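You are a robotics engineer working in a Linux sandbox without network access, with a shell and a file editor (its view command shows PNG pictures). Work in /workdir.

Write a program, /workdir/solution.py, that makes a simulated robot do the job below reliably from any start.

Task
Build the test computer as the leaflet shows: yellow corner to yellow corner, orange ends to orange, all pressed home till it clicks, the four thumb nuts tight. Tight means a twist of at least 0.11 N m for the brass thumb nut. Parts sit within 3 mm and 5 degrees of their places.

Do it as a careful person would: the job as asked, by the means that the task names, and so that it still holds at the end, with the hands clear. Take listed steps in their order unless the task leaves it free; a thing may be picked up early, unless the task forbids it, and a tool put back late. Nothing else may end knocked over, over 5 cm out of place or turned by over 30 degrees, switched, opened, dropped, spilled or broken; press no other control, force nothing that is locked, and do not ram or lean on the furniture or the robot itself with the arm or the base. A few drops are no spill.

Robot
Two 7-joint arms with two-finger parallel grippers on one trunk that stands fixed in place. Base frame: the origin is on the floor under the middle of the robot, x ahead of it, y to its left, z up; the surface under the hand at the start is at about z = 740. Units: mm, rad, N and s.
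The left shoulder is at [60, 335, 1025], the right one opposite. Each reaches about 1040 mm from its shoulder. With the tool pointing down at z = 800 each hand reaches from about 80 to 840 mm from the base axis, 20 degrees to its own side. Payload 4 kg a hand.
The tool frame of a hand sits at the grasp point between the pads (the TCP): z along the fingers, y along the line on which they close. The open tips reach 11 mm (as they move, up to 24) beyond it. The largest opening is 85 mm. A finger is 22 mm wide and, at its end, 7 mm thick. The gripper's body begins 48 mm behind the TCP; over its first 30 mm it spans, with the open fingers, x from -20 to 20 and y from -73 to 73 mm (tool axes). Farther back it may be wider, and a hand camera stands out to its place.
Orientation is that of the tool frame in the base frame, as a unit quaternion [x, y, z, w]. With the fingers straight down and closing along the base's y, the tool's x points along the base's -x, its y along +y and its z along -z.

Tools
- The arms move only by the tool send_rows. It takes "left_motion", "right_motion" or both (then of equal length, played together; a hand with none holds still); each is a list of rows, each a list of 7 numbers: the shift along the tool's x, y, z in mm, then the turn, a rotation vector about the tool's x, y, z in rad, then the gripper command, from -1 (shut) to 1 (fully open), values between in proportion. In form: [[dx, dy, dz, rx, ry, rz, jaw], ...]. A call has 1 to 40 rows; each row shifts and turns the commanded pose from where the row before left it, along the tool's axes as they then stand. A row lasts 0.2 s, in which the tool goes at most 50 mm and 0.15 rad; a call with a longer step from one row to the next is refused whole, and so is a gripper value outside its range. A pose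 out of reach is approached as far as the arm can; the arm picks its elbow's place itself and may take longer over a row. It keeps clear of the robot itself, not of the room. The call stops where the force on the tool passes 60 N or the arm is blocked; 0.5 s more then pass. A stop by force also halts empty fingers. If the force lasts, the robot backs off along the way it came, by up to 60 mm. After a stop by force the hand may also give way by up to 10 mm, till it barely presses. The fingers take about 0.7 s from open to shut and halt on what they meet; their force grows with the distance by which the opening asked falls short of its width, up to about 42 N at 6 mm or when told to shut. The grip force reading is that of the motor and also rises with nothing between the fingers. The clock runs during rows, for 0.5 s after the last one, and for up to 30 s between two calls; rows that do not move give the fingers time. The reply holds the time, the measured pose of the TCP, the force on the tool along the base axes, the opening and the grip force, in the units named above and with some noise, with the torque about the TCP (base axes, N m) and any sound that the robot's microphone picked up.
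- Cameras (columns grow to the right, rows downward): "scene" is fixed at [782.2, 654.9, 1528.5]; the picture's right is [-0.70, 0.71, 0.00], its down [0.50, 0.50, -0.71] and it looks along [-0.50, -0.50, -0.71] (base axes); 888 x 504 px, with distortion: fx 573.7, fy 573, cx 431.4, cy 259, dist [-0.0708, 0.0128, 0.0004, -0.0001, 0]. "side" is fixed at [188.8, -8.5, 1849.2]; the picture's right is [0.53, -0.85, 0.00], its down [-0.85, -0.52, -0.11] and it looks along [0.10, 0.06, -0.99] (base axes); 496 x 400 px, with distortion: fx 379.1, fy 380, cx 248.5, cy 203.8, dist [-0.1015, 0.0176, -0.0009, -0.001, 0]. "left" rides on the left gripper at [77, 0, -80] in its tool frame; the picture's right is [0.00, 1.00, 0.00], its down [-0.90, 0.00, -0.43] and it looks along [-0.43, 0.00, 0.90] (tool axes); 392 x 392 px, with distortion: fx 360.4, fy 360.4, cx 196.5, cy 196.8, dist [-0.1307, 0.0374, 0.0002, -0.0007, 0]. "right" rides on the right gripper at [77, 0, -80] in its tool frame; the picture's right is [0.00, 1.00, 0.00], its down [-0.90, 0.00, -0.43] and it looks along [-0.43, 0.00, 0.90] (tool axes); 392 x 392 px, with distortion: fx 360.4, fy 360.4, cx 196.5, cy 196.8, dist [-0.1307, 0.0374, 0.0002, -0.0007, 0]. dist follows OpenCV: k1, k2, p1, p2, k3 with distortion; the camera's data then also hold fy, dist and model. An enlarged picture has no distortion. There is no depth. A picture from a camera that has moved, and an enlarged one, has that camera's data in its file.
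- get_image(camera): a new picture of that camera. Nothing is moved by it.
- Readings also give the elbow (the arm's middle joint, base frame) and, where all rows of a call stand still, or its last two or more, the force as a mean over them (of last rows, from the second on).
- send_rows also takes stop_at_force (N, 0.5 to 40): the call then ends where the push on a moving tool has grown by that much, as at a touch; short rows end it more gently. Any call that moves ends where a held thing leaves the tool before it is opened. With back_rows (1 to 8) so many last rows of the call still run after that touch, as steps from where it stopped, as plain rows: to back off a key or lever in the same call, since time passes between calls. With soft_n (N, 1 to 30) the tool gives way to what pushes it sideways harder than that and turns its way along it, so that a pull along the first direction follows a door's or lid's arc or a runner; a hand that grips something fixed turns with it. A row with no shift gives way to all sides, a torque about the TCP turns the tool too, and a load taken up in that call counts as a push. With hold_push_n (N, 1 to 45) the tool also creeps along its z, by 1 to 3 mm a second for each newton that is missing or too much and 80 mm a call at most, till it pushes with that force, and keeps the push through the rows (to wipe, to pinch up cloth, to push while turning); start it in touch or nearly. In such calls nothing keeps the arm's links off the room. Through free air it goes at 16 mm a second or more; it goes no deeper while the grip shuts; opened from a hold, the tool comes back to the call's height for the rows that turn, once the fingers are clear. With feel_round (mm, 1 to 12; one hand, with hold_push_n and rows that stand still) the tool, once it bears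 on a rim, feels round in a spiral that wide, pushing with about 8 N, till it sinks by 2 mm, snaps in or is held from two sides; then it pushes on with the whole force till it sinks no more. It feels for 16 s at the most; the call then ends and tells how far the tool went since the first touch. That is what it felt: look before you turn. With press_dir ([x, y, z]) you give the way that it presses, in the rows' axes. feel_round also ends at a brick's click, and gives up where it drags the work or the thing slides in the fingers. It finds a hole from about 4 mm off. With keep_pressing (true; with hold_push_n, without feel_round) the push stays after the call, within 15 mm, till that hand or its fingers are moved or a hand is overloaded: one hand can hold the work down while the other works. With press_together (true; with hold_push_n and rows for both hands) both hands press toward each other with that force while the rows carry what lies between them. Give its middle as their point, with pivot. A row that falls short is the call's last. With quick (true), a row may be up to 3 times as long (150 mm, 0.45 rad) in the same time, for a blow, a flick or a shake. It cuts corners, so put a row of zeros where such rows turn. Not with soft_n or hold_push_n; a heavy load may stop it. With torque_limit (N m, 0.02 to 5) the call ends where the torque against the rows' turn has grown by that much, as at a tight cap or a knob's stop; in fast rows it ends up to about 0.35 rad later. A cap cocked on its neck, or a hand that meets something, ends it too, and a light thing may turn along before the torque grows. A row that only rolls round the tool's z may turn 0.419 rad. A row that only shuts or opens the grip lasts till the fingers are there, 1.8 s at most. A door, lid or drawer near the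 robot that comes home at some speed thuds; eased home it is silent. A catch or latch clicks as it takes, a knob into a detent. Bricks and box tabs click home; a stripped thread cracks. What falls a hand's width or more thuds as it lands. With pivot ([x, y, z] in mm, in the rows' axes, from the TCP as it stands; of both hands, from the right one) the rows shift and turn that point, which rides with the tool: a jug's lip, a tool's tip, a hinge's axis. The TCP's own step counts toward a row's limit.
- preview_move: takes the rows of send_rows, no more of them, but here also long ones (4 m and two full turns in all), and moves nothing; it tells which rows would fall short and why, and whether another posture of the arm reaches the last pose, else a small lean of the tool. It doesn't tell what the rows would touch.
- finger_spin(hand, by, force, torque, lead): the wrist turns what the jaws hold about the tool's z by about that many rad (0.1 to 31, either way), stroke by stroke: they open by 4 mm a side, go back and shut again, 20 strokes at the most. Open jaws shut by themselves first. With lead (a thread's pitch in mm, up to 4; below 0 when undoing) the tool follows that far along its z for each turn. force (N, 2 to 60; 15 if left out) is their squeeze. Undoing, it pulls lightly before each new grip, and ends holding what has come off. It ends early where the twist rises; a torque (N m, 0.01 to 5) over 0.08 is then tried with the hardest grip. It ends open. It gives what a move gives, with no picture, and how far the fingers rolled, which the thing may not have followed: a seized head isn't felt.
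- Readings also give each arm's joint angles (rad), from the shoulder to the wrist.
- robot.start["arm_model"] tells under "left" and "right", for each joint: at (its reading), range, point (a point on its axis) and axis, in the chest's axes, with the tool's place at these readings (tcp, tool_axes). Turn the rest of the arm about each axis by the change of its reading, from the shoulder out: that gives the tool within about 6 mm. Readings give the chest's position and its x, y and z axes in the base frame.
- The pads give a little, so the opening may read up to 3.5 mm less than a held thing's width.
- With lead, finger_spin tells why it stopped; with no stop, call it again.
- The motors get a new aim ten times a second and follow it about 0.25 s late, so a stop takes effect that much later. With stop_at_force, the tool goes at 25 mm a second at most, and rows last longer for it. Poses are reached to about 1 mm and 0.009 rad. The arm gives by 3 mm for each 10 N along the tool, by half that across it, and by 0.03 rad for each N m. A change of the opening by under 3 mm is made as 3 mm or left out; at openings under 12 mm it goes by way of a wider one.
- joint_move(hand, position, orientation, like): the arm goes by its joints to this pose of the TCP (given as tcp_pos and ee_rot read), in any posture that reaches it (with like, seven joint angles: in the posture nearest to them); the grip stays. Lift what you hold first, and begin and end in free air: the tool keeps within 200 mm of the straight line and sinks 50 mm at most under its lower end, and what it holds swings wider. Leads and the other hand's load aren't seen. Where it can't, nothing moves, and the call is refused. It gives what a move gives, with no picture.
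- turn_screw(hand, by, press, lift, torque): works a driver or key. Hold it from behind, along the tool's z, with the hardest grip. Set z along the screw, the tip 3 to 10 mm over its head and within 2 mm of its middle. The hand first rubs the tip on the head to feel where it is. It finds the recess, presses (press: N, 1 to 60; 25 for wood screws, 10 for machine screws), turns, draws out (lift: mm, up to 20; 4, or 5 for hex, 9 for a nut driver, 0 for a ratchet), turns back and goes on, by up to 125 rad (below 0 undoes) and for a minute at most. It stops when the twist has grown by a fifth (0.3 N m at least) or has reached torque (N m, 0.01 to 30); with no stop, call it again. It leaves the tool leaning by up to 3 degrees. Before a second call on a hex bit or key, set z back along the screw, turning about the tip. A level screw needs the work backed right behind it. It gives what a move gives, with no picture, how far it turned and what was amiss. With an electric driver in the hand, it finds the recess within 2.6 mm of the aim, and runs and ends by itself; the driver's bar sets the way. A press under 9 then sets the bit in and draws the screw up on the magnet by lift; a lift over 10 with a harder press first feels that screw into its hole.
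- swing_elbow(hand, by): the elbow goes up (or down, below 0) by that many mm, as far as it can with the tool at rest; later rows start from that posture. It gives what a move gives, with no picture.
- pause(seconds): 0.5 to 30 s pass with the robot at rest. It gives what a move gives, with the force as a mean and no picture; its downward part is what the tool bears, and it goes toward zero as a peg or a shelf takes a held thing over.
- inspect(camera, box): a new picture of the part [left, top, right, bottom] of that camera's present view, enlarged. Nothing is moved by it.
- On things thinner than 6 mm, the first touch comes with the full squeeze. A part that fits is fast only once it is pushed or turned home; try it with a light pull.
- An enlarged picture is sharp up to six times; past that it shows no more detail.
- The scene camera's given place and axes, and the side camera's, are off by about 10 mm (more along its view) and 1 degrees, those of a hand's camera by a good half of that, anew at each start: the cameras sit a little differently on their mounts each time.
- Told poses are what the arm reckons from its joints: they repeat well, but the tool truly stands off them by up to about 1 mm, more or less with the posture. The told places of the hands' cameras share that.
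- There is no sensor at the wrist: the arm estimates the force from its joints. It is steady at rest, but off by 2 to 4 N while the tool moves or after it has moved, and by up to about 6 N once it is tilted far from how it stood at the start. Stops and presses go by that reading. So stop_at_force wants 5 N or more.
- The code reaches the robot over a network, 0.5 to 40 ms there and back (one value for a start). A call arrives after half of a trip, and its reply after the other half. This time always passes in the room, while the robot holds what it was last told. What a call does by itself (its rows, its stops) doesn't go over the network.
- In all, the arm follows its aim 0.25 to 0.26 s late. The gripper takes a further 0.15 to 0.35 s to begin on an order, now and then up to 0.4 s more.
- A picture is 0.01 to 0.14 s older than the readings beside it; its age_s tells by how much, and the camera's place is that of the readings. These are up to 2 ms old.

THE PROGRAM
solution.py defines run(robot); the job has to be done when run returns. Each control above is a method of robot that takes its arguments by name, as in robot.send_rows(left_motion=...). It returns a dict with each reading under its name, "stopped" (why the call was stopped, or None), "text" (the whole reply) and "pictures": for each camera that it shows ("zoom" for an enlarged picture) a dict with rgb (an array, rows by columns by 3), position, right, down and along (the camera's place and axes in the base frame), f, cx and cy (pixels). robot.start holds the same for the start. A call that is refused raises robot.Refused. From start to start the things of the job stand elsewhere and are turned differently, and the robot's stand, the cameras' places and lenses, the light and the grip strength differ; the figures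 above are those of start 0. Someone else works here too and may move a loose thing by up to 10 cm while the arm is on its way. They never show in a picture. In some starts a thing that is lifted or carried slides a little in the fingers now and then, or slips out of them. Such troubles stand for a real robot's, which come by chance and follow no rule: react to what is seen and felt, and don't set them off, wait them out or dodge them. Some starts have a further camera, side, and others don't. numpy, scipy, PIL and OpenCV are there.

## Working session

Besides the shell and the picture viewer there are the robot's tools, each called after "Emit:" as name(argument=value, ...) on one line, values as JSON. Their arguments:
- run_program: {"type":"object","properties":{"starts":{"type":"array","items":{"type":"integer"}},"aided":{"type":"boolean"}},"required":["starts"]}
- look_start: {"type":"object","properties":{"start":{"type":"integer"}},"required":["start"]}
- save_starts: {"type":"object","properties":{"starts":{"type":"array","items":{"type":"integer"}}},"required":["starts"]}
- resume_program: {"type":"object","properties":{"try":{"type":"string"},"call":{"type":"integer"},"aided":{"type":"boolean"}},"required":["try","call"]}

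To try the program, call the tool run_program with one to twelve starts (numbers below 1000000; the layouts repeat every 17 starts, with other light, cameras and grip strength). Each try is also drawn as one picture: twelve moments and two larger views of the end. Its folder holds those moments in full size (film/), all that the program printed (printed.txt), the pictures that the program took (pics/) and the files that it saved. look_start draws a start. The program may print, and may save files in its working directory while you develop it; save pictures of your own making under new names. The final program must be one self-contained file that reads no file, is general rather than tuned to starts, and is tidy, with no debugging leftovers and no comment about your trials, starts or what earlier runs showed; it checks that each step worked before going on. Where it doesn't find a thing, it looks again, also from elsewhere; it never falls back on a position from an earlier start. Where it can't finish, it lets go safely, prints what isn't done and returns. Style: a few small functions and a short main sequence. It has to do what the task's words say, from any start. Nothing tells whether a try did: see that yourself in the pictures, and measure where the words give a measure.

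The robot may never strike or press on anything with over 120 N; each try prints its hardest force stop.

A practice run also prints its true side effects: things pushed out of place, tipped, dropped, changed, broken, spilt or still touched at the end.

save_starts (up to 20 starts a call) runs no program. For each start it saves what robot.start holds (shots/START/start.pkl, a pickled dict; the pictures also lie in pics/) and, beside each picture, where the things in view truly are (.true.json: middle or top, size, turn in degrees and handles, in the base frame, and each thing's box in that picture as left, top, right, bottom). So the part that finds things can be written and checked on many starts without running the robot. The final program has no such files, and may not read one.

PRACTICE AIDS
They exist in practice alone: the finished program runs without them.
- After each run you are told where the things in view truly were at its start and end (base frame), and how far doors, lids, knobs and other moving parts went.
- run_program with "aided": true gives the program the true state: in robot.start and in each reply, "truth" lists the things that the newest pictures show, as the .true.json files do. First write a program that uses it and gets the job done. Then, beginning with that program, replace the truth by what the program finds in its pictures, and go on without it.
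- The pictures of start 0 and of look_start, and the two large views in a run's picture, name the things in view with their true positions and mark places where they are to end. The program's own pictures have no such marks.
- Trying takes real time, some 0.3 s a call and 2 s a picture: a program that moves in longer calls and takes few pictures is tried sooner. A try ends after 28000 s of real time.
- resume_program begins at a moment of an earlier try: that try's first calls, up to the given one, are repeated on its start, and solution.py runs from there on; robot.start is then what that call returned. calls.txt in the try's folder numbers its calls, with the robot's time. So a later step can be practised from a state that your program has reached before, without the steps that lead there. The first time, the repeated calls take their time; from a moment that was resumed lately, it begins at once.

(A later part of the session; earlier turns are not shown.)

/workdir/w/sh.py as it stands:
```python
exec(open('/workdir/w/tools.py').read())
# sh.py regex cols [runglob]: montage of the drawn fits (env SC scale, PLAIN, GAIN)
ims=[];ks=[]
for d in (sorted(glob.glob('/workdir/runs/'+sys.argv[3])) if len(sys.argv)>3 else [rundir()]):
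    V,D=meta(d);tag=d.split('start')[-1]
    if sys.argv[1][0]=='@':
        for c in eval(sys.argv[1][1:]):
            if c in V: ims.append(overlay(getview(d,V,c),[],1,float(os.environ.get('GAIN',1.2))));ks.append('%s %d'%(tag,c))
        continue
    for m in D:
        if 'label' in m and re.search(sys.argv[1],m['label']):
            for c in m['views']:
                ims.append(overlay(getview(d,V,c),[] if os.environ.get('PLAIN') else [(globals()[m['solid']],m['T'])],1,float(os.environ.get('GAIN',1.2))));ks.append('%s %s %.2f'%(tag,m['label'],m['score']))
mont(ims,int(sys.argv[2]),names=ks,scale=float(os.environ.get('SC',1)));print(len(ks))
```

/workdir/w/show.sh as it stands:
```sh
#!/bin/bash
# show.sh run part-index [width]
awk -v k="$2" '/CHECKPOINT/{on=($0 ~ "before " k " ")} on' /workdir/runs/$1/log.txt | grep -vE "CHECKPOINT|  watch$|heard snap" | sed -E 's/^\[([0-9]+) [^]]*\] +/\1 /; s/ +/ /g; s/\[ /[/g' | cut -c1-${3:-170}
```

Emit:
run_program(starts=[122,124,126,127,128,130,132,133,134])

```text
start 122: the program ran to its end; ended at 2314 s after 1355 calls; force stops 0; side effects: none; picture: runs/029_start122/film.png
truly, at the start (base frame, mm): green mainboard middle [458.0, 385.0, 782.0], turned -90.0 degrees; processor middle [340.0, -90.0, 767.0], turned -90.0 degrees; brass thumb nut middle [328.0, 348.0, 758.0], turned 90.0 degrees; brass thumb nut middle [240.0, 451.0, 758.0], turned -89.0 degrees; brass thumb nut middle [306.0, 400.0, 758.0], turned -73.0 degrees; socket frame middle [336.0, -172.0, 764.0], turned -90.0 degrees; chipset heat sink middle [337.0, -308.0, 755.0], turned -76.0 degrees; wireless module middle [228.0, -233.0, 751.0], turned 1.0 degrees; security module middle [270.0, -145.0, 769.0], turned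 -90.0 degrees; beeper module middle [262.0, -179.0, 757.0], turned -97.0 degrees; boot stick middle [270.0, -255.0, 778.0], turned -90.0 degrees; white memory module middle [443.0, -236.0, 769.0], turned -90.0 degrees; white memory module middle [443.0, -284.0, 769.0], turned -90.0 degrees; tower cooler middle [453.0, -95.0, 808.0], turned -90.0 degrees; cooler fan middle [453.0, -178.0, 792.0], turned -90.0 degrees; small video card middle [555.0, -182.0, 790.0], turned -90.0 degrees
truly, at the end (base frame, mm): green mainboard middle [399.0, 117.0, 794.0], turned -90.0 degrees; processor middle [377.0, 112.0, 784.0], turned -90.0 degrees; brass thumb nut middle [484.0, 213.0, 786.0], turned 110.0 degrees; brass thumb nut middle [480.0, 1.0, 866.0], turned -12.0 degrees; brass thumb nut middle [312.0, 212.0, 786.0], turned 14.0 degrees; socket frame middle [377.0, 112.0, 782.0], turned 0.0 degrees; chipset heat sink middle [446.0, 132.0, 788.0], turned 90.0 degrees; wireless module middle [439.0, 55.0, 796.0], turned 90.0 degrees; security module middle [446.0, 92.0, 793.0], turned -90.0 degrees; beeper module middle [481.0, 183.0, 790.0], turned 90.0 degrees; boot stick middle [315.0, 136.0, 802.0], turned -90.0 degrees; white memory module middle [394.0, 180.0, 798.0], turned -90.0 degrees; white memory module middle [394.0, 199.0, 798.0], turned -90.0 degrees; tower cooler middle [377.0, 126.0, 836.0], turned -90.0 degrees; cooler fan middle [377.0, 145.0, 854.0], turned -90.0 degrees; small video card middle [480.0, 79.0, 820.0], turned -90.0 degrees
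Attempt 1: the thumb nut has left the fingers.
Attempt 1: no free way for the left arm.
Attempt 1: the beeper module has slid too far in the fingers.
The computer is built.

start 124: the program ran to its end; ended at 2234 s after 1281 calls; force stops 0; side effects: none; picture: runs/029_start124/film.png
truly, at the start (base frame, mm): green mainboard middle [458.0, 235.0, 782.0], turned -90.0 degrees; processor middle [340.0, -240.0, 767.0], turned -90.0 degrees; brass thumb nut middle [320.0, 327.0, 758.0], turned -63.0 degrees; brass thumb nut middle [223.0, 222.0, 748.0], turned 86.0 degrees; brass thumb nut middle [278.0, 226.0, 758.0], turned -90.0 degrees; brass thumb nut middle [326.0, 143.0, 758.0], turned 150.0 degrees; socket frame middle [336.0, -322.0, 764.0], turned -90.0 degrees; chipset heat sink middle [264.0, -472.0, 751.0], turned -150.0 degrees; wireless module middle [244.0, -333.0, 755.0], turned 9.0 degrees; security module middle [270.0, -295.0, 769.0], turned -90.0 degrees; beeper module middle [228.0, -118.0, 746.0], turned -98.0 degrees; boot stick middle [270.0, -405.0, 778.0], turned -90.0 degrees; white memory module middle [443.0, -386.0, 769.0], turned -90.0 degrees; white memory module middle [443.0, -434.0, 769.0], turned -90.0 degrees; tower cooler middle [453.0, -245.0, 808.0], turned -90.0 degrees; cooler fan middle [453.0, -328.0, 792.0], turned -90.0 degrees
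truly, at the end (base frame, mm): green mainboard middle [397.0, -33.0, 794.0], turned -89.0 degrees; processor middle [376.0, -38.0, 784.0], turned -89.0 degrees; brass thumb nut middle [480.0, -148.0, 866.0], turned -23.0 degrees; brass thumb nut middle [483.0, 64.0, 786.0], turned -1.0 degrees; brass thumb nut middle [311.0, 62.0, 786.0], turned -119.0 degrees; brass thumb nut middle [450.0, -129.0, 786.0], turned 56.0 degrees; socket frame middle [375.0, -38.0, 782.0], turned 1.0 degrees; chipset heat sink middle [444.0, -18.0, 788.0], turned 90.0 degrees; wireless module middle [438.0, -95.0, 796.0], turned 91.0 degrees; security module middle [444.0, -57.0, 793.0], turned -89.0 degrees; beeper module middle [480.0, 34.0, 790.0], turned -89.0 degrees; boot stick middle [313.0, -13.0, 802.0], turned -90.0 degrees; white memory module middle [392.0, 31.0, 797.0], turned -89.0 degrees; white memory module middle [392.0, 50.0, 798.0], turned -89.0 degrees; tower cooler middle [375.0, -24.0, 836.0], turned -90.0 degrees; cooler fan middle [375.0, -5.0, 854.0], turned -90.0 degrees
Attempt 1: the thumb nut is not where it was.
Attempt 1: the fingers missed the processor.
Attempt 1: the wireless module does not go into its place.
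The computer is built.

start 126: the program ran to its end; ended at 1722 s after 1071 calls; force stops 0; side effects: none; picture: runs/029_start126/film.png
truly, at the start (base frame, mm): green mainboard middle [458.0, 285.0, 782.0], turned -90.0 degrees; processor middle [340.0, -190.0, 767.0], turned -90.0 degrees; brass thumb nut middle [307.0, 391.0, 758.0], turned -117.0 degrees; brass thumb nut middle [256.0, 279.0, 758.0], turned -122.0 degrees; brass thumb nut middle [270.0, 414.0, 758.0], turned 170.0 degrees; brass thumb nut middle [298.0, 200.0, 758.0], turned -90.0 degrees; socket frame middle [336.0, -272.0, 764.0], turned -90.0 degrees; chipset heat sink middle [304.0, -356.0, 760.0], turned -108.0 degrees; wireless module middle [226.0, -142.0, 751.0], turned 117.0 degrees; security module middle [270.0, -245.0, 769.0], turned -90.0 degrees; beeper module middle [224.0, -302.0, 752.0], turned 177.0 degrees; boot stick middle [270.0, -355.0, 778.0], turned -90.0 degrees; white memory module middle [443.0, -336.0, 769.0], turned -90.0 degrees; white memory module middle [443.0, -384.0, 769.0], turned -90.0 degrees; tower cooler middle [453.0, -195.0, 808.0], turned -90.0 degrees; cooler fan middle [453.0, -278.0, 792.0], turned -90.0 degrees
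truly, at the end (base frame, mm): green mainboard middle [397.0, 18.0, 794.0], turned -90.0 degrees; processor middle [375.0, 12.0, 784.0], turned -90.0 degrees; brass thumb nut middle [311.0, 113.0, 786.0], turned 133.0 degrees; brass thumb nut middle [483.0, 114.0, 786.0], turned -84.0 degrees; brass thumb nut middle [450.0, -78.0, 786.0], turned -80.0 degrees; brass thumb nut middle [298.0, 200.0, 758.0], turned -90.0 degrees; socket frame middle [334.0, -272.0, 764.0], turned -90.0 degrees; chipset heat sink middle [304.0, -356.0, 760.0], turned -108.0 degrees; wireless module middle [224.0, -141.0, 750.0], turned 115.0 degrees; security module middle [270.0, -245.0, 769.0], turned -90.0 degrees; beeper module middle [224.0, -302.0, 752.0], turned 177.0 degrees; boot stick middle [270.0, -355.0, 778.0], turned -90.0 degrees; white memory module middle [443.0, -336.0, 769.0], turned -90.0 degrees; white memory module middle [443.0, -384.0, 769.0], turned -90.0 degrees; tower cooler middle [453.0, -195.0, 808.0], turned -90.0 degrees; cooler fan middle [453.0, -278.0, 792.0], turned -90.0 degrees
Attempt 1: the processor has left the fingers.
Attempt 1: the socket frame is fast.
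Stopped: the socket frame was not found. Not mounted: socket frame, chipset heat sink, wireless module, security module, beeper module, boot stick, memory module, memory module, tower cooler, cooler fan, video card, thumb nut.

start 127: the program ran to its end; ended at 1997 s after 1137 calls; force stops 0; side effects: none; picture: runs/029_start127/film.png
truly, at the start (base frame, mm): green mainboard middle [458.0, 285.0, 782.0], turned -90.0 degrees; processor middle [340.0, -190.0, 767.0], turned -90.0 degrees; brass thumb nut middle [327.0, 407.0, 758.0], turned 108.0 degrees; brass thumb nut middle [397.0, 425.0, 748.0], turned -28.0 degrees; brass thumb nut middle [316.0, 312.0, 758.0], turned 26.0 degrees; brass thumb nut middle [576.0, 54.0, 758.0], turned 133.0 degrees; socket frame middle [336.0, -272.0, 764.0], turned -90.0 degrees; chipset heat sink middle [336.0, -355.0, 765.0], turned -90.0 degrees; wireless module middle [234.0, -89.0, 754.0], turned -42.0 degrees; security module middle [270.0, -245.0, 769.0], turned -90.0 degrees; beeper module middle [239.0, -333.0, 757.0], turned -33.0 degrees; boot stick middle [270.0, -355.0, 778.0], turned -90.0 degrees; white memory module middle [443.0, -336.0, 769.0], turned -90.0 degrees; white memory module middle [443.0, -384.0, 769.0], turned -90.0 degrees; tower cooler middle [453.0, -195.0, 808.0], turned -90.0 degrees; cooler fan middle [453.0, -278.0, 792.0], turned -90.0 degrees
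truly, at the end (base frame, mm): green mainboard middle [398.0, 17.0, 794.0], turned -90.0 degrees; processor middle [376.0, 12.0, 784.0], turned -90.0 degrees; brass thumb nut middle [312.0, 113.0, 786.0], turned -140.0 degrees; brass thumb nut middle [484.0, 113.0, 786.0], turned 109.0 degrees; brass thumb nut middle [479.0, -99.0, 866.0], turned 10.0 degrees; brass thumb nut middle [450.0, -79.0, 786.0], turned 178.0 degrees; socket frame middle [376.0, 12.0, 782.0], turned 0.0 degrees; chipset heat sink middle [445.0, 32.0, 788.0], turned -90.0 degrees; wireless module middle [438.0, -45.0, 796.0], turned 90.0 degrees; security module middle [445.0, -8.0, 793.0], turned 90.0 degrees; beeper module middle [481.0, 83.0, 790.0], turned 90.0 degrees; boot stick middle [314.0, 37.0, 802.0], turned -89.0 degrees; white memory module middle [394.0, 80.0, 797.0], turned -90.0 degrees; white memory module middle [394.0, 99.0, 798.0], turned -90.0 degrees; tower cooler middle [376.0, 26.0, 836.0], turned -90.0 degrees; cooler fan middle [376.0, 45.0, 854.0], turned -90.0 degrees
The computer is built.

start 128: the program ran to its end; ended at 2140 s after 1223 calls; force stops 0; side effects: none; picture: runs/029_start128/film.png
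truly, at the start (base frame, mm): green mainboard middle [608.0, 35.0, 782.0], turned -90.0 degrees; processor middle [490.0, -440.0, 767.0], turned -90.0 degrees; brass thumb nut middle [462.0, 164.0, 758.0], turned 65.0 degrees; brass thumb nut middle [377.0, 46.0, 747.0], turned 59.0 degrees; brass thumb nut middle [405.0, 128.0, 758.0], turned -50.0 degrees; brass thumb nut middle [404.0, -47.0, 758.0], turned -55.0 degrees; socket frame middle [486.0, -522.0, 764.0], turned -90.0 degrees; chipset heat sink middle [384.0, -659.0, 754.0], turned -135.0 degrees; wireless module middle [385.0, -492.0, 754.0], turned -59.0 degrees; security module middle [420.0, -495.0, 769.0], turned -90.0 degrees; beeper module middle [445.0, -608.0, 757.0], turned -38.0 degrees; boot stick middle [420.0, -605.0, 778.0], turned -90.0 degrees; white memory module middle [593.0, -586.0, 769.0], turned -90.0 degrees; white memory module middle [593.0, -634.0, 769.0], turned -90.0 degrees; tower cooler middle [603.0, -445.0, 808.0], turned -90.0 degrees; cooler fan middle [603.0, -528.0, 792.0], turned -90.0 degrees
truly, at the end (base frame, mm): green mainboard middle [549.0, -233.0, 794.0], turned -90.0 degrees; processor middle [527.0, -238.0, 784.0], turned -90.0 degrees; brass thumb nut middle [630.0, -349.0, 866.0], turned 60.0 degrees; brass thumb nut middle [634.0, -137.0, 786.0], turned -61.0 degrees; brass thumb nut middle [462.0, -137.0, 786.0], turned -91.0 degrees; brass thumb nut middle [601.0, -329.0, 786.0], turned 14.0 degrees; socket frame middle [527.0, -238.0, 782.0], turned -90.0 degrees; chipset heat sink middle [596.0, -218.0, 788.0], turned -90.0 degrees; wireless module middle [589.0, -295.0, 796.0], turned 89.0 degrees; security module middle [596.0, -258.0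, 793.0], turned -90.0 degrees; beeper module middle [632.0, -167.0, 790.0], turned 90.0 degrees; boot stick middle [465.0, -213.0, 802.0], turned -90.0 degrees; white memory module middle [544.0, -170.0, 797.0], turned -90.0 degrees; white memory module middle [544.0, -151.0, 798.0], turned -90.0 degrees; tower cooler middle [527.0, -224.0, 836.0], turned -90.0 degrees; cooler fan middle [527.0, -205.0, 854.0], turned -90.0 degrees
Attempt 1: the wireless module did not click.
Attempt 2: the wireless module does not go into its place.
The computer is built.

start 130: the program ran to its end; ended at 2025 s after 1152 calls; force stops 0; side effects: none; picture: runs/029_start130/film.png
truly, at the start (base frame, mm): green mainboard middle [458.0, 385.0, 782.0], turned -90.0 degrees; processor middle [340.0, -90.0, 767.0], turned -90.0 degrees; brass thumb nut middle [323.0, 398.0, 758.0], turned 36.0 degrees; brass thumb nut middle [254.0, 445.0, 758.0], turned -72.0 degrees; brass thumb nut middle [291.0, 497.0, 758.0], turned -174.0 degrees; brass thumb nut middle [258.0, 325.0, 758.0], turned 102.0 degrees; socket frame middle [336.0, -172.0, 764.0], turned -90.0 degrees; chipset heat sink middle [267.0, -290.0, 760.0], turned -2.0 degrees; wireless module middle [229.0, -161.0, 752.0], turned 41.0 degrees; security module middle [270.0, -145.0, 769.0], turned -90.0 degrees; beeper module middle [295.0, -227.0, 757.0], turned -65.0 degrees; boot stick middle [270.0, -255.0, 778.0], turned -90.0 degrees; white memory module middle [443.0, -236.0, 769.0], turned -90.0 degrees; white memory module middle [443.0, -284.0, 769.0], turned -90.0 degrees; tower cooler middle [453.0, -95.0, 808.0], turned -90.0 degrees; cooler fan middle [453.0, -178.0, 792.0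], turned -90.0 degrees
truly, at the end (base frame, mm): green mainboard middle [398.0, 117.0, 794.0], turned -90.0 degrees; processor middle [377.0, 112.0, 784.0], turned -90.0 degrees; brass thumb nut middle [484.0, 214.0, 786.0], turned -73.0 degrees; brass thumb nut middle [312.0, 213.0, 786.0], turned -91.0 degrees; brass thumb nut middle [480.0, 2.0, 866.0], turned -149.0 degrees; brass thumb nut middle [450.0, 22.0, 786.0], turned -83.0 degrees; socket frame middle [376.0, 112.0, 782.0], turned 0.0 degrees; chipset heat sink middle [445.0, 132.0, 788.0], turned 90.0 degrees; wireless module middle [438.0, 56.0, 796.0], turned 90.0 degrees; security module middle [445.0, 92.0, 793.0], turned -90.0 degrees; beeper module middle [481.0, 184.0, 790.0], turned 90.0 degrees; boot stick middle [314.0, 137.0, 802.0], turned -90.0 degrees; white memory module middle [394.0, 181.0, 797.0], turned -90.0 degrees; white memory module middle [394.0, 200.0, 798.0], turned -90.0 degrees; tower cooler middle [376.0, 127.0, 836.0], turned -90.0 degrees; cooler fan middle [376.0, 145.0, 854.0], turned -90.0 degrees
The computer is built.

start 132: the program ran to its end; ended at 1612 s after 864 calls; force stops 0; side effects: none; picture: runs/029_start132/film.png
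truly, at the start (base frame, mm): green mainboard middle [458.0, 285.0, 782.0], turned -90.0 degrees; processor middle [340.0, -190.0, 767.0], turned -90.0 degrees; brass thumb nut middle [256.0, 276.0, 758.0], turned 178.0 degrees; brass thumb nut middle [297.0, 281.0, 758.0], turned -134.0 degrees; brass thumb nut middle [240.0, 366.0, 758.0], turned 1.0 degrees; brass thumb nut middle [268.0, 132.0, 758.0], turned 78.0 degrees; socket frame middle [336.0, -272.0, 764.0], turned -90.0 degrees; chipset heat sink middle [336.0, -355.0, 765.0], turned -90.0 degrees; wireless module middle [226.0, -407.0, 752.0], turned -122.0 degrees; security module middle [270.0, -245.0, 769.0], turned -90.0 degrees; beeper module middle [258.0, -422.0, 745.0], turned -91.0 degrees; boot stick middle [270.0, -355.0, 778.0], turned -90.0 degrees; white memory module middle [443.0, -336.0, 769.0], turned -90.0 degrees; white memory module middle [443.0, -384.0, 769.0], turned -90.0 degrees; tower cooler middle [453.0, -195.0, 808.0], turned -90.0 degrees; cooler fan middle [453.0, -278.0, 792.0], turned -90.0 degrees
truly, at the end (base frame, mm): green mainboard middle [399.0, 18.0, 794.0], turned -90.0 degrees; processor middle [377.0, 13.0, 784.0], turned -90.0 degrees; brass thumb nut middle [313.0, 114.0, 786.0], turned 126.0 degrees; brass thumb nut middle [485.0, 113.0, 786.0], turned -173.0 degrees; brass thumb nut middle [240.0, 366.0, 758.0], turned 1.0 degrees; brass thumb nut middle [450.0, -78.0, 786.0], turned 60.0 degrees; socket frame middle [377.0, 13.0, 782.0], turned 0.0 degrees; chipset heat sink middle [446.0, 33.0, 788.0], turned -90.0 degrees; wireless module middle [439.0, -45.0, 796.0], turned -90.0 degrees; security module middle [446.0, -7.0, 793.0], turned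 90.0 degrees; beeper module middle [258.0, -422.0, 745.0], turned -91.0 degrees; boot stick middle [270.0, -355.0, 778.0], turned -90.0 degrees; white memory module middle [443.0, -336.0, 769.0], turned -90.0 degrees; white memory module middle [443.0, -384.0, 769.0], turned -90.0 degrees; tower cooler middle [453.0, -195.0, 808.0], turned -90.0 degrees; cooler fan middle [453.0, -278.0, 792.0], turned -90.0 degrees
Attempt 1: the fingers missed the thumb nut.
Attempt 1: the hand was stopped while it turned a nut.
Attempt 1: no way was found to get hold of the beeper module.
Attempt 2: no way was found to get hold of the beeper module.
Attempt 3: no way was found to get hold of the beeper module.
Attempt 4: no way was found to get hold of the beeper module.
Attempt 5: no way was found to get hold of the beeper module.
Attempt 6: no way was found to get hold of the beeper module.
Attempt 7: no way was found to get hold of the beeper module.
Attempt 8: no way was found to get hold of the beeper module.
Attempt 9: no way was found to get hold of the beeper module.
Attempt 10: no way was found to get hold of the beeper module.
Stopped: the beeper module could not be mounted. Not mounted: beeper module, boot stick, memory module, memory module, tower cooler, cooler fan, video card, thumb nut.

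start 133: the program ran to its end; ended at 1474 s after 897 calls; force stops 0; side effects: rig wifi on the floor; picture: runs/029_start133/film.png
truly, at the start (base frame, mm): green mainboard middle [458.0, 285.0, 782.0], turned -90.0 degrees; processor middle [340.0, -190.0, 767.0], turned -90.0 degrees; brass thumb nut middle [334.0, 353.0, 758.0], turned 147.0 degrees; brass thumb nut middle [265.0, 266.0, 758.0], turned -137.0 degrees; brass thumb nut middle [241.0, 409.0, 758.0], turned 124.0 degrees; brass thumb nut middle [258.0, 92.0, 758.0], turned -23.0 degrees; socket frame middle [336.0, -272.0, 764.0], turned -90.0 degrees; chipset heat sink middle [336.0, -355.0, 765.0], turned -90.0 degrees; wireless module middle [253.0, -145.0, 755.0], turned 117.0 degrees; security module middle [270.0, -245.0, 769.0], turned -90.0 degrees; beeper module middle [229.0, -108.0, 746.0], turned -100.0 degrees; boot stick middle [270.0, -355.0, 778.0], turned -90.0 degrees; white memory module middle [443.0, -336.0, 769.0], turned -90.0 degrees; white memory module middle [443.0, -384.0, 769.0], turned -90.0 degrees; tower cooler middle [453.0, -195.0, 808.0], turned -90.0 degrees; cooler fan middle [453.0, -278.0, 792.0], turned -90.0 degrees
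truly, at the end (base frame, mm): green mainboard middle [398.0, 17.0, 794.0], turned -90.0 degrees; processor middle [375.0, 12.0, 784.0], turned -90.0 degrees; brass thumb nut middle [312.0, 113.0, 786.0], turned -30.0 degrees; brass thumb nut middle [484.0, 113.0, 786.0], turned 91.0 degrees; brass thumb nut middle [241.0, 409.0, 758.0], turned 124.0 degrees; brass thumb nut middle [450.0, -79.0, 786.0], turned 7.0 degrees; socket frame middle [376.0, 12.0, 782.0], turned 0.0 degrees; chipset heat sink middle [445.0, 32.0, 788.0], turned -90.0 degrees; wireless module middle [262.0, -198.0, 4.0], turned 140.0 degrees; security module middle [270.0, -245.0, 769.0], turned -90.0 degrees; beeper module middle [229.0, -108.0, 746.0], turned -100.0 degrees; boot stick middle [270.0, -355.0, 778.0], turned -90.0 degrees; white memory module middle [443.0, -336.0, 769.0], turned -90.0 degrees; white memory module middle [443.0, -384.0, 769.0], turned -90.0 degrees; tower cooler middle [453.0, -195.0, 808.0], turned -90.0 degrees; cooler fan middle [453.0, -278.0, 792.0], turned -90.0 degrees
Attempt 1: the fingers missed the wireless module.
Attempt 2: the wireless module has left the fingers.
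Stopped: the wireless module was not found. Not mounted: wireless module, security module, beeper module, boot stick, memory module, memory module, tower cooler, cooler fan, video card, thumb nut.

start 134: the program ran to its end; ended at 2094 s after 1201 calls; force stops 0; side effects: none; picture: runs/029_start134/film.png
truly, at the start (base frame, mm): green mainboard middle [458.0, 235.0, 782.0], turned -90.0 degrees; processor middle [340.0, -240.0, 767.0], turned -90.0 degrees; brass thumb nut middle [241.0, 202.0, 758.0], turned -144.0 degrees; brass thumb nut middle [289.0, 294.0, 758.0], turned 38.0 degrees; brass thumb nut middle [333.0, 272.0, 758.0], turned 108.0 degrees; brass thumb nut middle [240.0, 52.0, 758.0], turned 30.0 degrees; socket frame middle [336.0, -322.0, 764.0], turned -90.0 degrees; chipset heat sink middle [323.0, -457.0, 756.0], turned 94.0 degrees; wireless module middle [231.0, -249.0, 752.0], turned 28.0 degrees; security module middle [270.0, -295.0, 769.0], turned -90.0 degrees; beeper module middle [373.0, -489.0, 746.0], turned 111.0 degrees; boot stick middle [270.0, -405.0, 778.0], turned -90.0 degrees; white memory module middle [443.0, -386.0, 769.0], turned -90.0 degrees; white memory module middle [443.0, -434.0, 769.0], turned -90.0 degrees; tower cooler middle [452.0, -241.0, 785.0], turned -108.0 degrees; cooler fan middle [453.0, -328.0, 792.0], turned -90.0 degrees
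truly, at the end (base frame, mm): green mainboard middle [398.0, -32.0, 794.0], turned -90.0 degrees; processor middle [377.0, -37.0, 784.0], turned -90.0 degrees; brass thumb nut middle [485.0, 64.0, 786.0], turned -133.0 degrees; brass thumb nut middle [313.0, 64.0, 786.0], turned 152.0 degrees; brass thumb nut middle [333.0, 272.0, 758.0], turned 108.0 degrees; brass thumb nut middle [450.0, -128.0, 786.0], turned -39.0 degrees; socket frame middle [376.0, -37.0, 782.0], turned 1.0 degrees; chipset heat sink middle [445.0, -17.0, 788.0], turned -90.0 degrees; wireless module middle [439.0, -94.0, 796.0], turned 90.0 degrees; security module middle [445.0, -57.0, 793.0], turned -90.0 degrees; beeper module middle [470.0, 35.0, 784.0], turned 8.0 degrees; boot stick middle [270.0, -405.0, 778.0], turned -90.0 degrees; white memory module middle [443.0, -386.0, 769.0], turned -90.0 degrees; white memory module middle [443.0, -434.0, 769.0], turned -90.0 degrees; tower cooler middle [453.0, -241.0, 785.0], turned -111.0 degrees; cooler fan middle [453.0, -328.0, 792.0], turned -90.0 degrees
Attempt 1: the beeper module does not go into its place.
Attempt 2: no free way for the left arm.
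Attempt 3: no way was found to get hold of the beeper module.
Attempt 4: no way was found to get hold of the beeper module.
Attempt 5: no way was found to get hold of the beeper module.
Attempt 6: no way was found to get hold of the beeper module.
Attempt 7: no way was found to get hold of the beeper module.
Attempt 8: no way was found to get hold of the beeper module.
Attempt 9: no way was found to get hold of the beeper module.
Attempt 10: no way was found to get hold of the beeper module.
Stopped: the beeper module could not be mounted. Not mounted: beeper module, boot stick, memory module, memory module, tower cooler, cooler fan, video card, thumb nut.
```

```bash
cd /workdir; w/show.sh 029_start126 4 190 | grep -vE "narrow|survey" | head -20; w/show.sh 029_start126 5 190 | grep -vE "narrow|survey" | head -30; grep -n "comes_free" runs/029*/log.txt | cut -c1-120
```

```text
511 plan processor [-57.7 -207.3 -13.5] tilt 0 ready slant 0 right cost 6.3 w 32 open 46/46 slant at goal 0
514 refit grasp PROCESSOR moved [0.3 0.5 0. ] [0.1 0.4 -0. ] score 0.61
518 feel <genexpr> 9 False short by [0.4 0.4 0.3] F [0.9 0.8 3.1]
519 feel <genexpr> 9 False short by [-0.5 -0.2 0.5] F [1. 0.5 1.6]
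520 grasped processor width 32.8 of 31.7
526 refit check_hold PROCESSOR moved [0.2 -0.1 -0. ] [-0.2 0.7 -0.2] score 0.41
527 refit aim BOARD moved [-0.4 0.4 0.1] [0. 0. 0.4] score 0.58
532 TROUBLE send the processor has left the fingers
532 insert
538 changes 508 538 [(1637, -25.0, -1.0)]
550 recognise processor None 1637 [-25. -1.] 3 views 0.65 L 1 [-24.9 -1.3 4.4] tilt 4 mid [373. 16. 785.1]
550 plan processor [-24.9 -1.3 4.4] tilt 4 ready slant 4 left cost 8.1 w 32 open 46/46 slant at goal 0
555 refit grasp PROCESSOR moved [0.6 -0.3 0. ] [-0.1 0.4 -0. ] score 0.65
559 feel <genexpr> 9 False short by [-0. -1. 0.1] F [-1.6 -1. 1.4]
560 feel <genexpr> 9 False short by [-0.6 0.7 0.1] F [-0.9 -1.1 1.2]
561 grasped processor width 32.8 of 31.7
567 refit check_hold PROCESSOR moved [0.1 0.1 -0. ] [0.1 -0.5 0. ] score 0.49
568 refit aim BOARD moved [-0.2 -0.1 0.1] [0. 0. 0.2] score 0.59
573 insert feel:[0.7 -0.5 -0.1]
573 spots True
592 plan socket frame [-61.5 -289.5 -17.2] tilt 0 ready slant 0 right cost 7.6 w 57 open 71/71 slant at goal 0
595 refit grasp FRAME moved [-0.4 0.4 0. ] [0.4 0.1 0.1] score 0.67
599 feel <genexpr> 9 False short by [-0.2 0.3 -0.1] F [0.9 -0.6 2.5]
600 feel <genexpr> 9 False short by [-0.1 0.4 0. ] F [1. -0.2 2.3]
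601 grasped socket frame width 57.1 of 56.8
603 feel take 25 True short by [-0.4 -0.5 -0.1] F [-1. -0.4 1.4]
603 release socket frame [-62.2 -289.5 -4.4] tilt 0 F [-1. -0.4 1.4] w 46.1
606 TROUBLE take the socket frame is fast
613 changes 586 613 []
626 recognise socket frame red 1858 [-65. -290.] 3 views 0.23 L 0.3 [-63.4 -289.7 -17.6] tilt 0 mid [334.6 -272.2 763.9]
664 recognise socket frame red 1656 [-69. -286.] 3 views 0.23 L 0.3 [-63.3 -289.8 -17.3] tilt 0 mid [334.7 -272.3 764.3]
703 recognise socket frame red 1235 [-54. -285.] 3 views 0.23 L 0.3 [-63.3 -289.9 -10.5] tilt 180 mid [334.7 -272.4 764.2]
715 recognise socket frame red 1778 [-71. -291.] 3 views 0.22 L 0.3 [-63.3 -290.1 -10.5] tilt 180 mid [334.6 -272.6 764.3]
747 recognise socket frame red 410 [-93. -294.] 3 views 0.23 L 0.3 [-63.3 -289.8 -17.1] tilt 0 mid [334.7 -272.3 764.5]
760 recognise socket frame red 436 [-61. -322.] 3 views 0.26 L 1 [-61.2 -289.5 -10.5] tilt 18 mid [336.9 -273. 770.9]
769 changes 586 769 []
782 recognise socket frame red 1846 [-65. -290.] 3 views 0.23 L 0.3 [-63.4 -289.7 -17.9] tilt 0 mid [334.6 -272.2 763.6]
820 recognise socket frame red 1650 [-69. -286.] 3 views 0.23 L 0.3 [-63.1 -289.9 -17.1] tilt 0 mid [334.8 -272.4 764.4]
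858 recognise socket frame red 1207 [-53. -285.] 3 views 0.23 L 0.3 [-63.1 -289.9 -10.4] tilt 180 mid [334.8 -272.4 764.3]
870 recognise socket frame red 1766 [-70. -291.] 3 views 0.22 L 0.3 [-63.4 -290. -10.4] tilt 180 mid [334.6 -272.5 764.4]
902 recognise socket frame red 403 [-93. -294.] 3 views 0.23 L 0.3 [-63.2 -289.8 -17.3] tilt 0 mid [334.8 -272.3 764.2]
915 recognise socket frame red 404 [-60. -322.] 3 views 0.26 L 1 [-61. -289.5 -10.4] tilt 18 mid [337.1 -273.1 771. ]
924 changes 586 924 []
937 recognise socket frame red 1825 [-66. -289.] 3 views 0.22 L 0.3 [-63.3 -289.7 -17.8] tilt 0 mid [334.7 -272.2 763.8]
975 recognise socket frame red 1660 [-69. -286.] 3 views 0.22 L 0.3 [-63.2 -289.7 -17.1] tilt 0 mid [334.8 -272.3 764.4]
1013 recognise socket frame red 1168 [-53. -285.] 3 views 0.23 L 0.3 [-63.4 -289.9 -10.5] tilt 180 mid [334.6 -272.4 764.3]
1025 recognise socket frame red 1767 [-71. -291.] 3 views 0.22 L 0.3 [-63.2 -289.9 -10.3] tilt 180 mid [334.8 -272.5 764.5]
1057 recognise socket frame red 405 [-93. -294.] 3 views 0.23 L 0.3 [-63.2 -289.8 -17.2] tilt 0 mid [334.7 -272.4 764.3]
1070 recognise socket frame red 404 [-60. -322.] 3 views 0.25 L 1 [-60.8 -289.4 -10.2] tilt 18 mid [337.3 -272.9 771.2]
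1070 TROUBLE find the socket frame was not found
runs/029_start130/log.txt:302:[1044 1795 c125]    comes_free True -7.9
```

```bash
cd /workdir; grep -E "^\[(59[6-9]|60[0-5]|52[0-3]|52[89]|53[0-2]) " runs/029_start126/raw.txt | sed -E 's/ q \[[^]]*\]//' | cut -c1-250; python3 w/sh.py '626_recog' 3 '029_start126'
```

```text
[520 972.9] send_rows r 1  [340.6, -189.4, 790.6] F [0.3, 0.6, 1.9] M [-0.01, 0.11, 0.07] w 32.8 30.1 right joints allow a turn about the tool's z of: [6.283, -1.571]
[521 974.7] send_rows r 6  [340.5, -189.4, 797.2] F [-0.5, 0.5, 0.3] M [-0.14, -0.11, -0.11] w 32.8 29.9 right joints allow a turn about the tool's z of: [6.283, -1.571]
[522 975.6] send_rows r 2 {'stop_at_force': 25} [340.3, -189.2, 801.2] F [-0.3, 0.3, 0.7] M [-0.01, 0.01, 0.0] w 32.8 30.2 right joints allow a turn about the tool's z of: [6.283, -1.571]
[523 976.7] send_rows r 3  [341.0, -189.7, 833.2] F [-0.2, 1.9, 0.5] M [-0.36, -0.07, -0.05] w 32.8 29.6 right joints allow a turn about the tool's z of: [6.283, -1.745]
[528 980.8] send_rows r 2  [374.9, 12.9, 824.4] F [-0.5, -0.6, 1.5] M [0.17, -0.11, 0.2] w 32.8 30.0 right joints allow a turn about the tool's z of: [6.283, -1.745]
[529 981.7] send_rows r 2  [375.7, 12.5, 818.6] F [-0.2, -0.1, 1.9] M [0.03, -0.08, 0.08] w 32.8 30.2 right joints allow a turn about the tool's z of: [6.283, -1.745]
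[530 982.6] send_rows r 2  [374.8, 12.5, 818.1] F [0.5, 0.2, 1.5] M [0.04, -0.01, 0.14] w 32.8 30.1 right joints allow a turn about the tool's z of: [6.283, -1.745]
[531 983.6] send_rows r 2  [374.7, 12.4, 817.8] F [0.4, 0.2, 1.4] M [0.06, -0.03, 0.14] w 32.8 29.5 right joints allow a turn about the tool's z of: [6.283, -1.745]
[532 984.6] send_rows r 16 {'stop_at_force': 7} [374.7, 13.1, 814.2] F [0.0, -0.5, 2.4] M [0.1, -0.01, 0.34] w 0.0 22.0 right joints allow a turn about the tool's z of: [6.283, -1.745] stopped in row 4 (right hand): the held thing left the tool; the 
[596 1080.5] send_rows r 3  [358.7, -272.1, 818.3] F [0.8, -1.2, 3.5] M [0.26, 0.17, 0.06] w 71.2 0.0 right joints allow a turn about the tool's z of: [4.189, -4.538]
[597 1081.4] send_rows r 2  [358.7, -272.0, 818.3] F [0.7, -1.0, 3.7] M [0.18, 0.08, 0.16] w 71.2 0.0 right joints allow a turn about the tool's z of: [4.189, -4.538]
[598 1082.4] send_rows r 2  [358.8, -272.1, 819.3] F [0.7, -1.2, 3.5] M [0.21, 0.21, 0.19] w 71.2 0.0 right joints allow a turn about the tool's z of: [4.189, -4.538]
[599 1085.5] send_rows r 13 {'stop_at_force': 9} [358.2, -271.5, 782.5] F [0.9, -0.6, 2.5] M [-0.12, -0.03, 0.3] w 71.2 0.2 right joints allow a turn about the tool's z of: [4.189, -4.538]
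[600 1086.2] send_rows r 1 {'stop_at_force': 9} [358.3, -271.4, 782.6] F [1.0, -0.2, 2.3] M [-0.08, 0.01, 0.25] w 71.2 0.1 right joints allow a turn about the tool's z of: [4.189, -4.538]
[601 1087.8] send_rows r 1  [358.4, -271.7, 782.8] F [0.3, -0.4, 2.1] M [0.08, -0.1, 0.14] w 57.1 30.0 right joints allow a turn about the tool's z of: [4.189, -4.538]
[602 1089.6] send_rows r 6  [359.1, -271.4, 789.1] F [0.5, -0.1, 0.8] M [-0.16, 0.15, 0.08] w 57.1 29.5 right joints allow a turn about the tool's z of: [4.189, -4.538]
[603 1091.2] send_rows r 3 {'stop_at_force': 25} [358.0, -272.2, 795.7] F [-1.0, -0.4, 1.4] M [0.14, -0.27, 0.06] w 46.1 1.5 right joints allow a turn about the tool's z of: [4.189, -4.538] stopped in row 3 (right hand): the held thing left the tool;
[604 1092.3] send_rows r 1  [358.0, -272.2, 795.7] F [-1.0, -0.2, 1.3] M [0.13, -0.25, 0.05] w 71.2 0.2 right joints allow a turn about the tool's z of: [4.189, -4.538]
[605 1093.2] send_rows r 2  [358.2, -272.4, 807.9] F [0.3, -0.2, 2.3] M [0.09, 0.02, 0.01] w 71.2 0.0 right joints allow a turn about the tool's z of: [4.189, -4.538]
3
```

View /workdir/w/a.png

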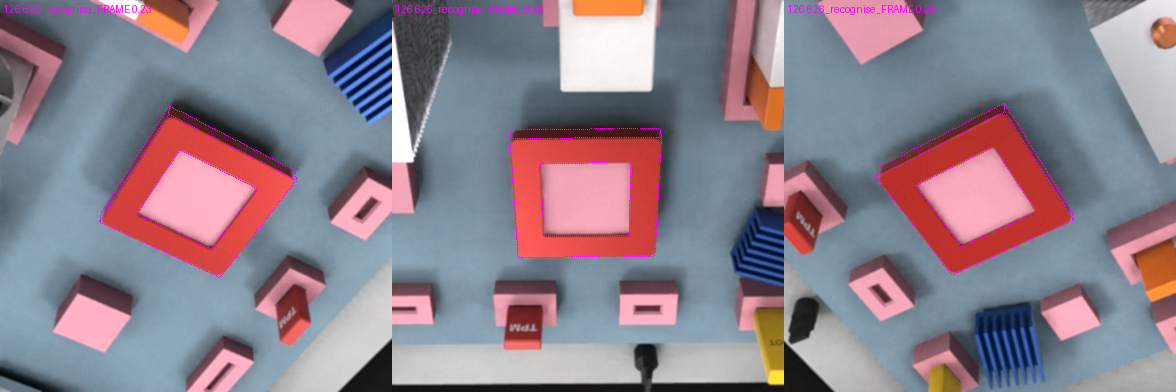

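```bash
cd /workdir; grep -h "left the tool" runs/02[5-9]*/raw.txt | sed -E 's/.* w ([0-9.]+ [0-9.]+) .*(stopped in.*)/\1 \2/' | cut -c1-110 | sort | uniq -c | sort -rn | head -30; grep "recognise beeper" runs/029_start132/log.txt | cut -c1-170; w/show.sh 029_start132 9 150 | head -12;  python3 w/sh.py 'recognise_BEEPER' 3 '029_start132'
```

```text
      1 55.3 1.9 stopped in row 5 (right hand): the held thing left the tool; the commanded pose is now the measured o
      1 47.3 2.4 stopped in row 3 (right hand): the held thing left the tool; the commanded pose is now the measured o
      1 46.1 1.5 stopped in row 3 (right hand): the held thing left the tool; the commanded pose is now the measured o
      1 39.3 0.1 stopped in row 4 (right hand): the held thing left the tool; the commanded pose is now the measured o
      1 39.2 0.0 stopped in row 4 (right hand): the held thing left the tool; the commanded pose is now the measured o
      1 38.9 0.1 stopped in row 4 (left hand): the held thing left the tool; the commanded pose is now the measured on
      1 38.4 0.1 stopped in row 4 (right hand): the held thing left the tool; the commanded pose is now the measured o
      1 38.0 0.1 stopped in row 4 (right hand): the held thing left the tool; the commanded pose is now the measured o
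      1 15.6 6.3 stopped in row 4 (left hand): the held thing left the tool; the commanded pose is now the measured on
      1 0.0 36.4 stopped in row 9 (right hand): the held thing left the tool; the commanded pose is now the measured o
      1 0.0 34.0 stopped in row 8 (left hand): the held thing left the tool; the commanded pose is now the measured on
      1 0.0 30.1 stopped in row 7 (right hand): the held thing left the tool; the commanded pose is now the measured o
      1 0.0 30.1 stopped in row 1 (right hand): the held thing left the tool; the commanded pose is now the measured o
      1 0.0 28.3 stopped in row 8 (right hand): the held thing left the tool; the commanded pose is now the measured o
      1 0.0 27.5 stopped in row 5 (right hand): the held thing left the tool; the commanded pose is now the measured o
      1 0.0 27.3 stopped in row 6 (left hand): the held thing left the tool; the commanded pose is now the measured on
      1 0.0 25.9 stopped in row 4 (right hand): the held thing left the tool; the commanded pose is now the measured o
      1 0.0 25.5 stopped in row 3 (right hand): the held thing left the tool; the commanded pose is now the measured o
      1 0.0 25.5 stopped in row 1 (left hand): the held thing left the tool; the commanded pose is now the measured on
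      1 0.0 25.4 stopped in row 6 (right hand): the held thing left the tool; the commanded pose is now the measured o
      1 0.0 24.8 stopped in row 5 (left hand): the held thing left the tool; the commanded pose is now the measured on
      1 0.0 24.7 stopped in row 1 (left hand): the held thing left the tool; the commanded pose is now the measured on
      1 0.0 24.4 stopped in row 2 (left hand): the held thing left the tool; the commanded pose is now the measured on
      1 0.0 23.0 stopped in row 19 (left hand): the held thing left the tool; the commanded pose is now the measured o
      1 0.0 22.8 stopped in row 2 (left hand): the held thing left the tool; the commanded pose is now the measured on
      1 0.0 22.6 stopped in row 14 (right hand): the held thing left the tool; the commanded pose is now the measured 
      1 0.0 22.4 stopped in row 1 (right hand): the held thing left the tool; the commanded pose is now the measured o
      1 0.0 22.0 stopped in row 4 (right hand): the held thing left the tool; the commanded pose is now the measured o
      1 0.0 20.2 stopped in row 10 (left hand): the held thing left the tool; the commanded pose is now the measured o
      1 0.0 10.8 stopped in row 5 (right hand): the held thing left the tool; the commanded pose is now the measured o
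[124 136 c20]   recognise beeper module None 0 [-128. -317.] 3 views 0.11 L 1 [-124.4 -316.   -17.3] tilt 99 mid [ 273.1 -310.   758.3]
[136 150 c26]   recognise beeper module black 231 [-140. -439.] 3 views 0.53 L 1 [-152.  -439.1  -37.6] tilt 69 mid [ 257.1 -421.7  744.2]
[762 1333 c101]   recognise beeper module None 0 [-142. -439.] 3 views 0.52 L 1 [-152.1 -439.5  -37.3] tilt 69 mid [ 257.  -422.   744.4]
[774 1364 c121]   recognise beeper module None 0 [-142. -440.] 3 views 0.52 L 1 [-152.  -439.2  -37.4] tilt 69 mid [ 257.1 -421.7  744.4]
[786 1396 c139]   recognise beeper module None 0 [-142. -439.] 3 views 0.53 L 1 [-152.1 -439.5  -37.6] tilt 69 mid [ 256.9 -422.   744.1]
[798 1427 c158]   recognise beeper module None 0 [-142. -440.] 3 views 0.54 L 1 [-152.2 -439.2  -37.5] tilt 69 mid [ 256.9 -421.8  744.2]
[811 1461 c178]   recognise beeper module None 0 [-142. -439.] 3 views 0.52 L 1 [-152.2 -439.4  -37.4] tilt 69 mid [ 256.8 -421.9  744.4]
[823 1492 c197]   recognise beeper module None 0 [-142. -439.] 3 views 0.53 L 1 [-152.2 -439.   -37.6] tilt 69 mid [ 256.8 -421.6  744.2]
[836 1525 c215]   recognise beeper module None 0 [-142. -439.] 3 views 0.52 L 1 [-152.1 -439.1  -37.3] tilt 69 mid [ 256.9 -421.7  744.4]
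[849 1559 c234]   recognise beeper module None 0 [-142. -439.] 3 views 0.53 L 1 [-152.2 -439.1  -37.5] tilt 69 mid [ 256.9 -421.6  744.2]
[862 1592 c251]   recognise beeper module None 0 [-142. -439.] 3 views 0.53 L 1 [-152.2 -439.2  -37.5] tilt 69 mid [ 256.9 -421.8  744.3]
750 TROUBLE plan no way was found to get hold of the beeper module
762 recognise beeper module None 0 [-142. -439.] 3 views 0.52 L 1 [-152.1 -439.5 -37.3] tilt 69 mid [257. -422. 744.4]
762 TROUBLE plan no way was found to get hold of the beeper module
774 recognise beeper module None 0 [-142. -440.] 3 views 0.52 L 1 [-152. -439.2 -37.4] tilt 69 mid [257.1 -421.7 744.4]
774 TROUBLE plan no way was found to get hold of the beeper module
786 recognise beeper module None 0 [-142. -439.] 3 views 0.53 L 1 [-152.1 -439.5 -37.6] tilt 69 mid [256.9 -422. 744.1]
786 TROUBLE plan no way was found to get hold of the beeper module
798 recognise beeper module None 0 [-142. -440.] 3 views 0.54 L 1 [-152.2 -439.2 -37.5] tilt 69 mid [256.9 -421.8 744.2]
798 TROUBLE plan no way was found to get hold of the beeper module
811 recognise beeper module None 0 [-142. -439.] 3 views 0.52 L 1 [-152.2 -439.4 -37.4] tilt 69 mid [256.8 -421.9 744.4]
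811 TROUBLE plan no way was found to get hold of the beeper module
823 recognise beeper module None 0 [-142. -439.] 3 views 0.53 L 1 [-152.2 -439. -37.6] tilt 69 mid [256.8 -421.6 744.2]
33
```

View /workdir/w/a.png

```text
read_image /workdir/w/a.png failed: ret.returncode=1, ret.stderr=b'convert: the picture is 1176x4312 pixels; each side may be at most 4096\n'
```

```bash
cd /workdir; python3 w/sh.py '762_recognise_BEEPER' 3 '029_start132'; grep -h "no way\|no free" runs/029_start134/log.txt | head -3;  w/show.sh 029_start134 9 200 | grep -vE "narrow|survey" | head -60
```

```text
3
[1079 1796 c113]   TROUBLE travel no free way for the left arm
[1097 1827 c129]   TROUBLE plan no way was found to get hold of the beeper module
[1111 1859 c144]   TROUBLE plan no way was found to get hold of the beeper module
675 plan beeper module [-14.3 -452.4 -33.1] tilt 91 DETOUR slant 26 right cost 11.9 w 24 open 38/38 slant at goal 26
678 refit grasp BEEPER moved [0.8 -1. 0. ] [-0.2 0.4 1.3] score 0.49
682 feel <genexpr> 9 False short by [-0.7 -0. -0.7] F [1.7 0.2 0.4]
683 feel <genexpr> 9 False short by [0.7 -0.5 0.4] F [0. 0.7 1.5]
684 grasped beeper module width 23.5 of 23.5
691 feel set_down 7 False short by [-0.4 -0.8 0.1] F [-0.5 -0.2 -1.3]
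691 release beeper module [115.5 270.1 -20.1] tilt 91 F [-0.5 -0.2 -1.3] w 23.5
708 recognise beeper module None 0 [119. 260.] 3 views 0.57 L 1 [102.1 266.1 -22.6] tilt 89 mid [504.7 222. 756.4]
708 plan beeper module [102.1 266.1 -22.6] tilt 89 ready slant 49 right cost 14.6 w 12 open 26/26 slant at goal 40
712 refit grasp BEEPER moved [1. -0.5 -0. ] [-0.4 -0.1 0.1] score 0.58
716 feel <genexpr> 9 False short by [1.1 -0.8 0.9] F [1.4 -5.5 3.2]
717 feel <genexpr> 9 False short by [1.1 -0.6 0.8] F [2. -7. 5.]
718 grasped beeper module width 12.2 of 11.8
725 refit check_hold BEEPER moved [1.2 0. 0. ] [3.3 -0.1 2.7] score 0.16
733 side check 3 views 0.34 [3.3 0. -0.3] [0.7 3.6 -4.5]
734 refit aim BOARD moved [0.5 0.3 0.1] [-0. 0. -0.] score 0.58
744 insert feel:[0.4 -0.3 6.3] 19:[1. 0.9 5.3] F15 23:[1.3 1.8 4.9] F22 5:[1.2 2.1 5.1] F5
752 insert feel:[0.2 -0.6 5.2] 19:[0.5 -0. 4.8] F18 5:[0.4 0.2 5. ] F6
760 insert feel:[-0.1 -0.2 5.3] 19:[0.6 -0.4 4.8] F18 5:[0.4 -0.1 5. ] F5
766 insert feel:[0.4 -0. 5.2] 19:[0.7 -0. 4.9] F19 5:[0.6 0.3 5.1] F5
774 insert feel:[0.5 -0.6 5.2] 19:[0.7 -0.9 4.9] F18 5:[0.6 -0.6 5.1] F4
776 spots False
780 refit check_hold BEEPER moved [-1. -0. -0.] [6.4 0.7 1. ] score 0.21
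787 side check 3 views 0.39 [0.6 0.1 -1.7] [-4.5 7.7 2.7]
791 refit check_hold BEEPER moved [-0.2 0.1 -0. ] [2.7 -0.1 2.4] score 0.3
792 refit aim BOARD moved [0.7 0.3 -0. ] [-0. -0. -0.] score 0.66
799 insert feel:[0.6 -0.6 6.1] 19:[0.5 -0.7 5.7] F20 5:[0.4 -0.4 6. ] F6
807 insert feel:[-0.2 0.3 5.8] 19:[-0.3 0.5 5.4] F17 5:[-0.4 0.8 5.6] F6
815 insert feel:[0. 0. 6.] 19:[0.2 -0.5 5.5] F18 5:[0.1 -0.2 5.8] F4
825 insert feel:[0.2 0. 6.2] 19:[0.7 -0.3 5.4] F17 23:[1. -0.3 5.1] F22 5:[0.8 0. 5.4] F6
833 insert feel:[0. 0.3 5.6] 19:[0.2 0.2 5.3] F20 5:[0.1 0.5 5.7] F6
841 insert feel:[0.3 -0.6 5.6] 19:[0.1 -0.2 5.1] F19 5:[-0.1 0.3 5.2] F5
849 insert feel:[-0.2 0. 5.4] 19:[-0.1 -0.1 5.1] F20 5:[-0.3 0.3 5.5] F4
857 insert feel:[0.2 0.2 5.7] 19:[0.6 0.2 5.3] F18 5:[0.4 0.5 5.6] F4
865 insert feel:[-0.1 0.3 5.1] 19:[0.1 0. 4.8] F17 5:[0. 0.3 5. ] F4
867 spots False
871 refit check_hold BEEPER moved [-1.2 0.1 0. ] [0.9 0. 1.2] score 0.29
878 side check 3 views 0.34 [-0.1 -0.1 -0.7] [4.7 9. 1.9]
882 refit check_hold BEEPER moved [-0.3 -0.2 -0. ] [0. 0.1 -0.8] score 0.37
883 refit aim BOARD moved [0.7 0.5 0.3] [-0. 0. -0.] score 0.71
890 insert feel:[0.5 -0.3 6.3] 19:[0. 0.4 5.7] F17 5:[-0.1 0.5 6. ] F5
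898 insert feel:[0.4 -0.1 5.9] 19:[0.6 0.1 5.7] F19 5:[0.4 0.4 5.9] F6
906 insert feel:[-0.5 0.1 5.8] 19:[-0.1 -0. 5.3] F19 5:[-0.3 0.3 5.6] F5
914 insert feel:[0.6 0.2 5.6] 19:[0.8 0.1 5.1] F20 5:[0.7 0.3 5.4] F4
922 insert feel:[-0.1 -0.3 6. ] 19:[0.3 -0.4 5.5] F17 5:[0.1 -0.2 5.8] F6
930 insert feel:[-0.5 -0. 5.6] 19:[-0.4 0.2 5.4] F18 5:[-0.4 0.3 5.6] F5
938 insert feel:[0. -0.1 5.7] 19:[0.3 -0.3 5.2] F19 5:[0.2 -0. 5.6] F5
947 insert feel:[0.1 -0.3 6.8] 19:[0.7 -0.6 5.2] F17 23:[1. -0.8 3.6] F20 5:[0.7 -0.7 4. ] F6
949 spots False
950 TROUBLE place the beeper module does not go into its place
950 put_away beeper module
953 feel set_down 7 False short by [0.1 -0.3 2. ] F [-0.6 -0.3 3.4]
953 release beeper module [102.1 265.7 -21.6] tilt 89 F [-0.6 -0.3 3.4] w 11.9
969 recognise beeper module None 0 [106. 256.] 3 views 0.66 L 1 [101. 263.2 -22.3] tilt 90 mid [503.9 219.3 756.5]
969 plan beeper module [101. 263.2 -22.3] tilt 90 ready slant 50 left cost 15.0 w 12 open 26/26 slant at goal 40
973 refit grasp BEEPER moved [0.5 0.5 -0. ] [-0.2 0.1 0.4] score 0.54
977 feel <genexpr> 9 False short by [0.3 -1.6 0.7] F [1.5 -2.7 3. ]
978 feel <genexpr> 9 False short by [-0.2 -1. 0.5] F [2.3 -3.4 4.3]
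979 grasped beeper module width 11.9 of 11.8
986 refit check_hold BEEPER moved [0. 0. 0.] [-16.5 0.2 -4. ] score 0.47
```

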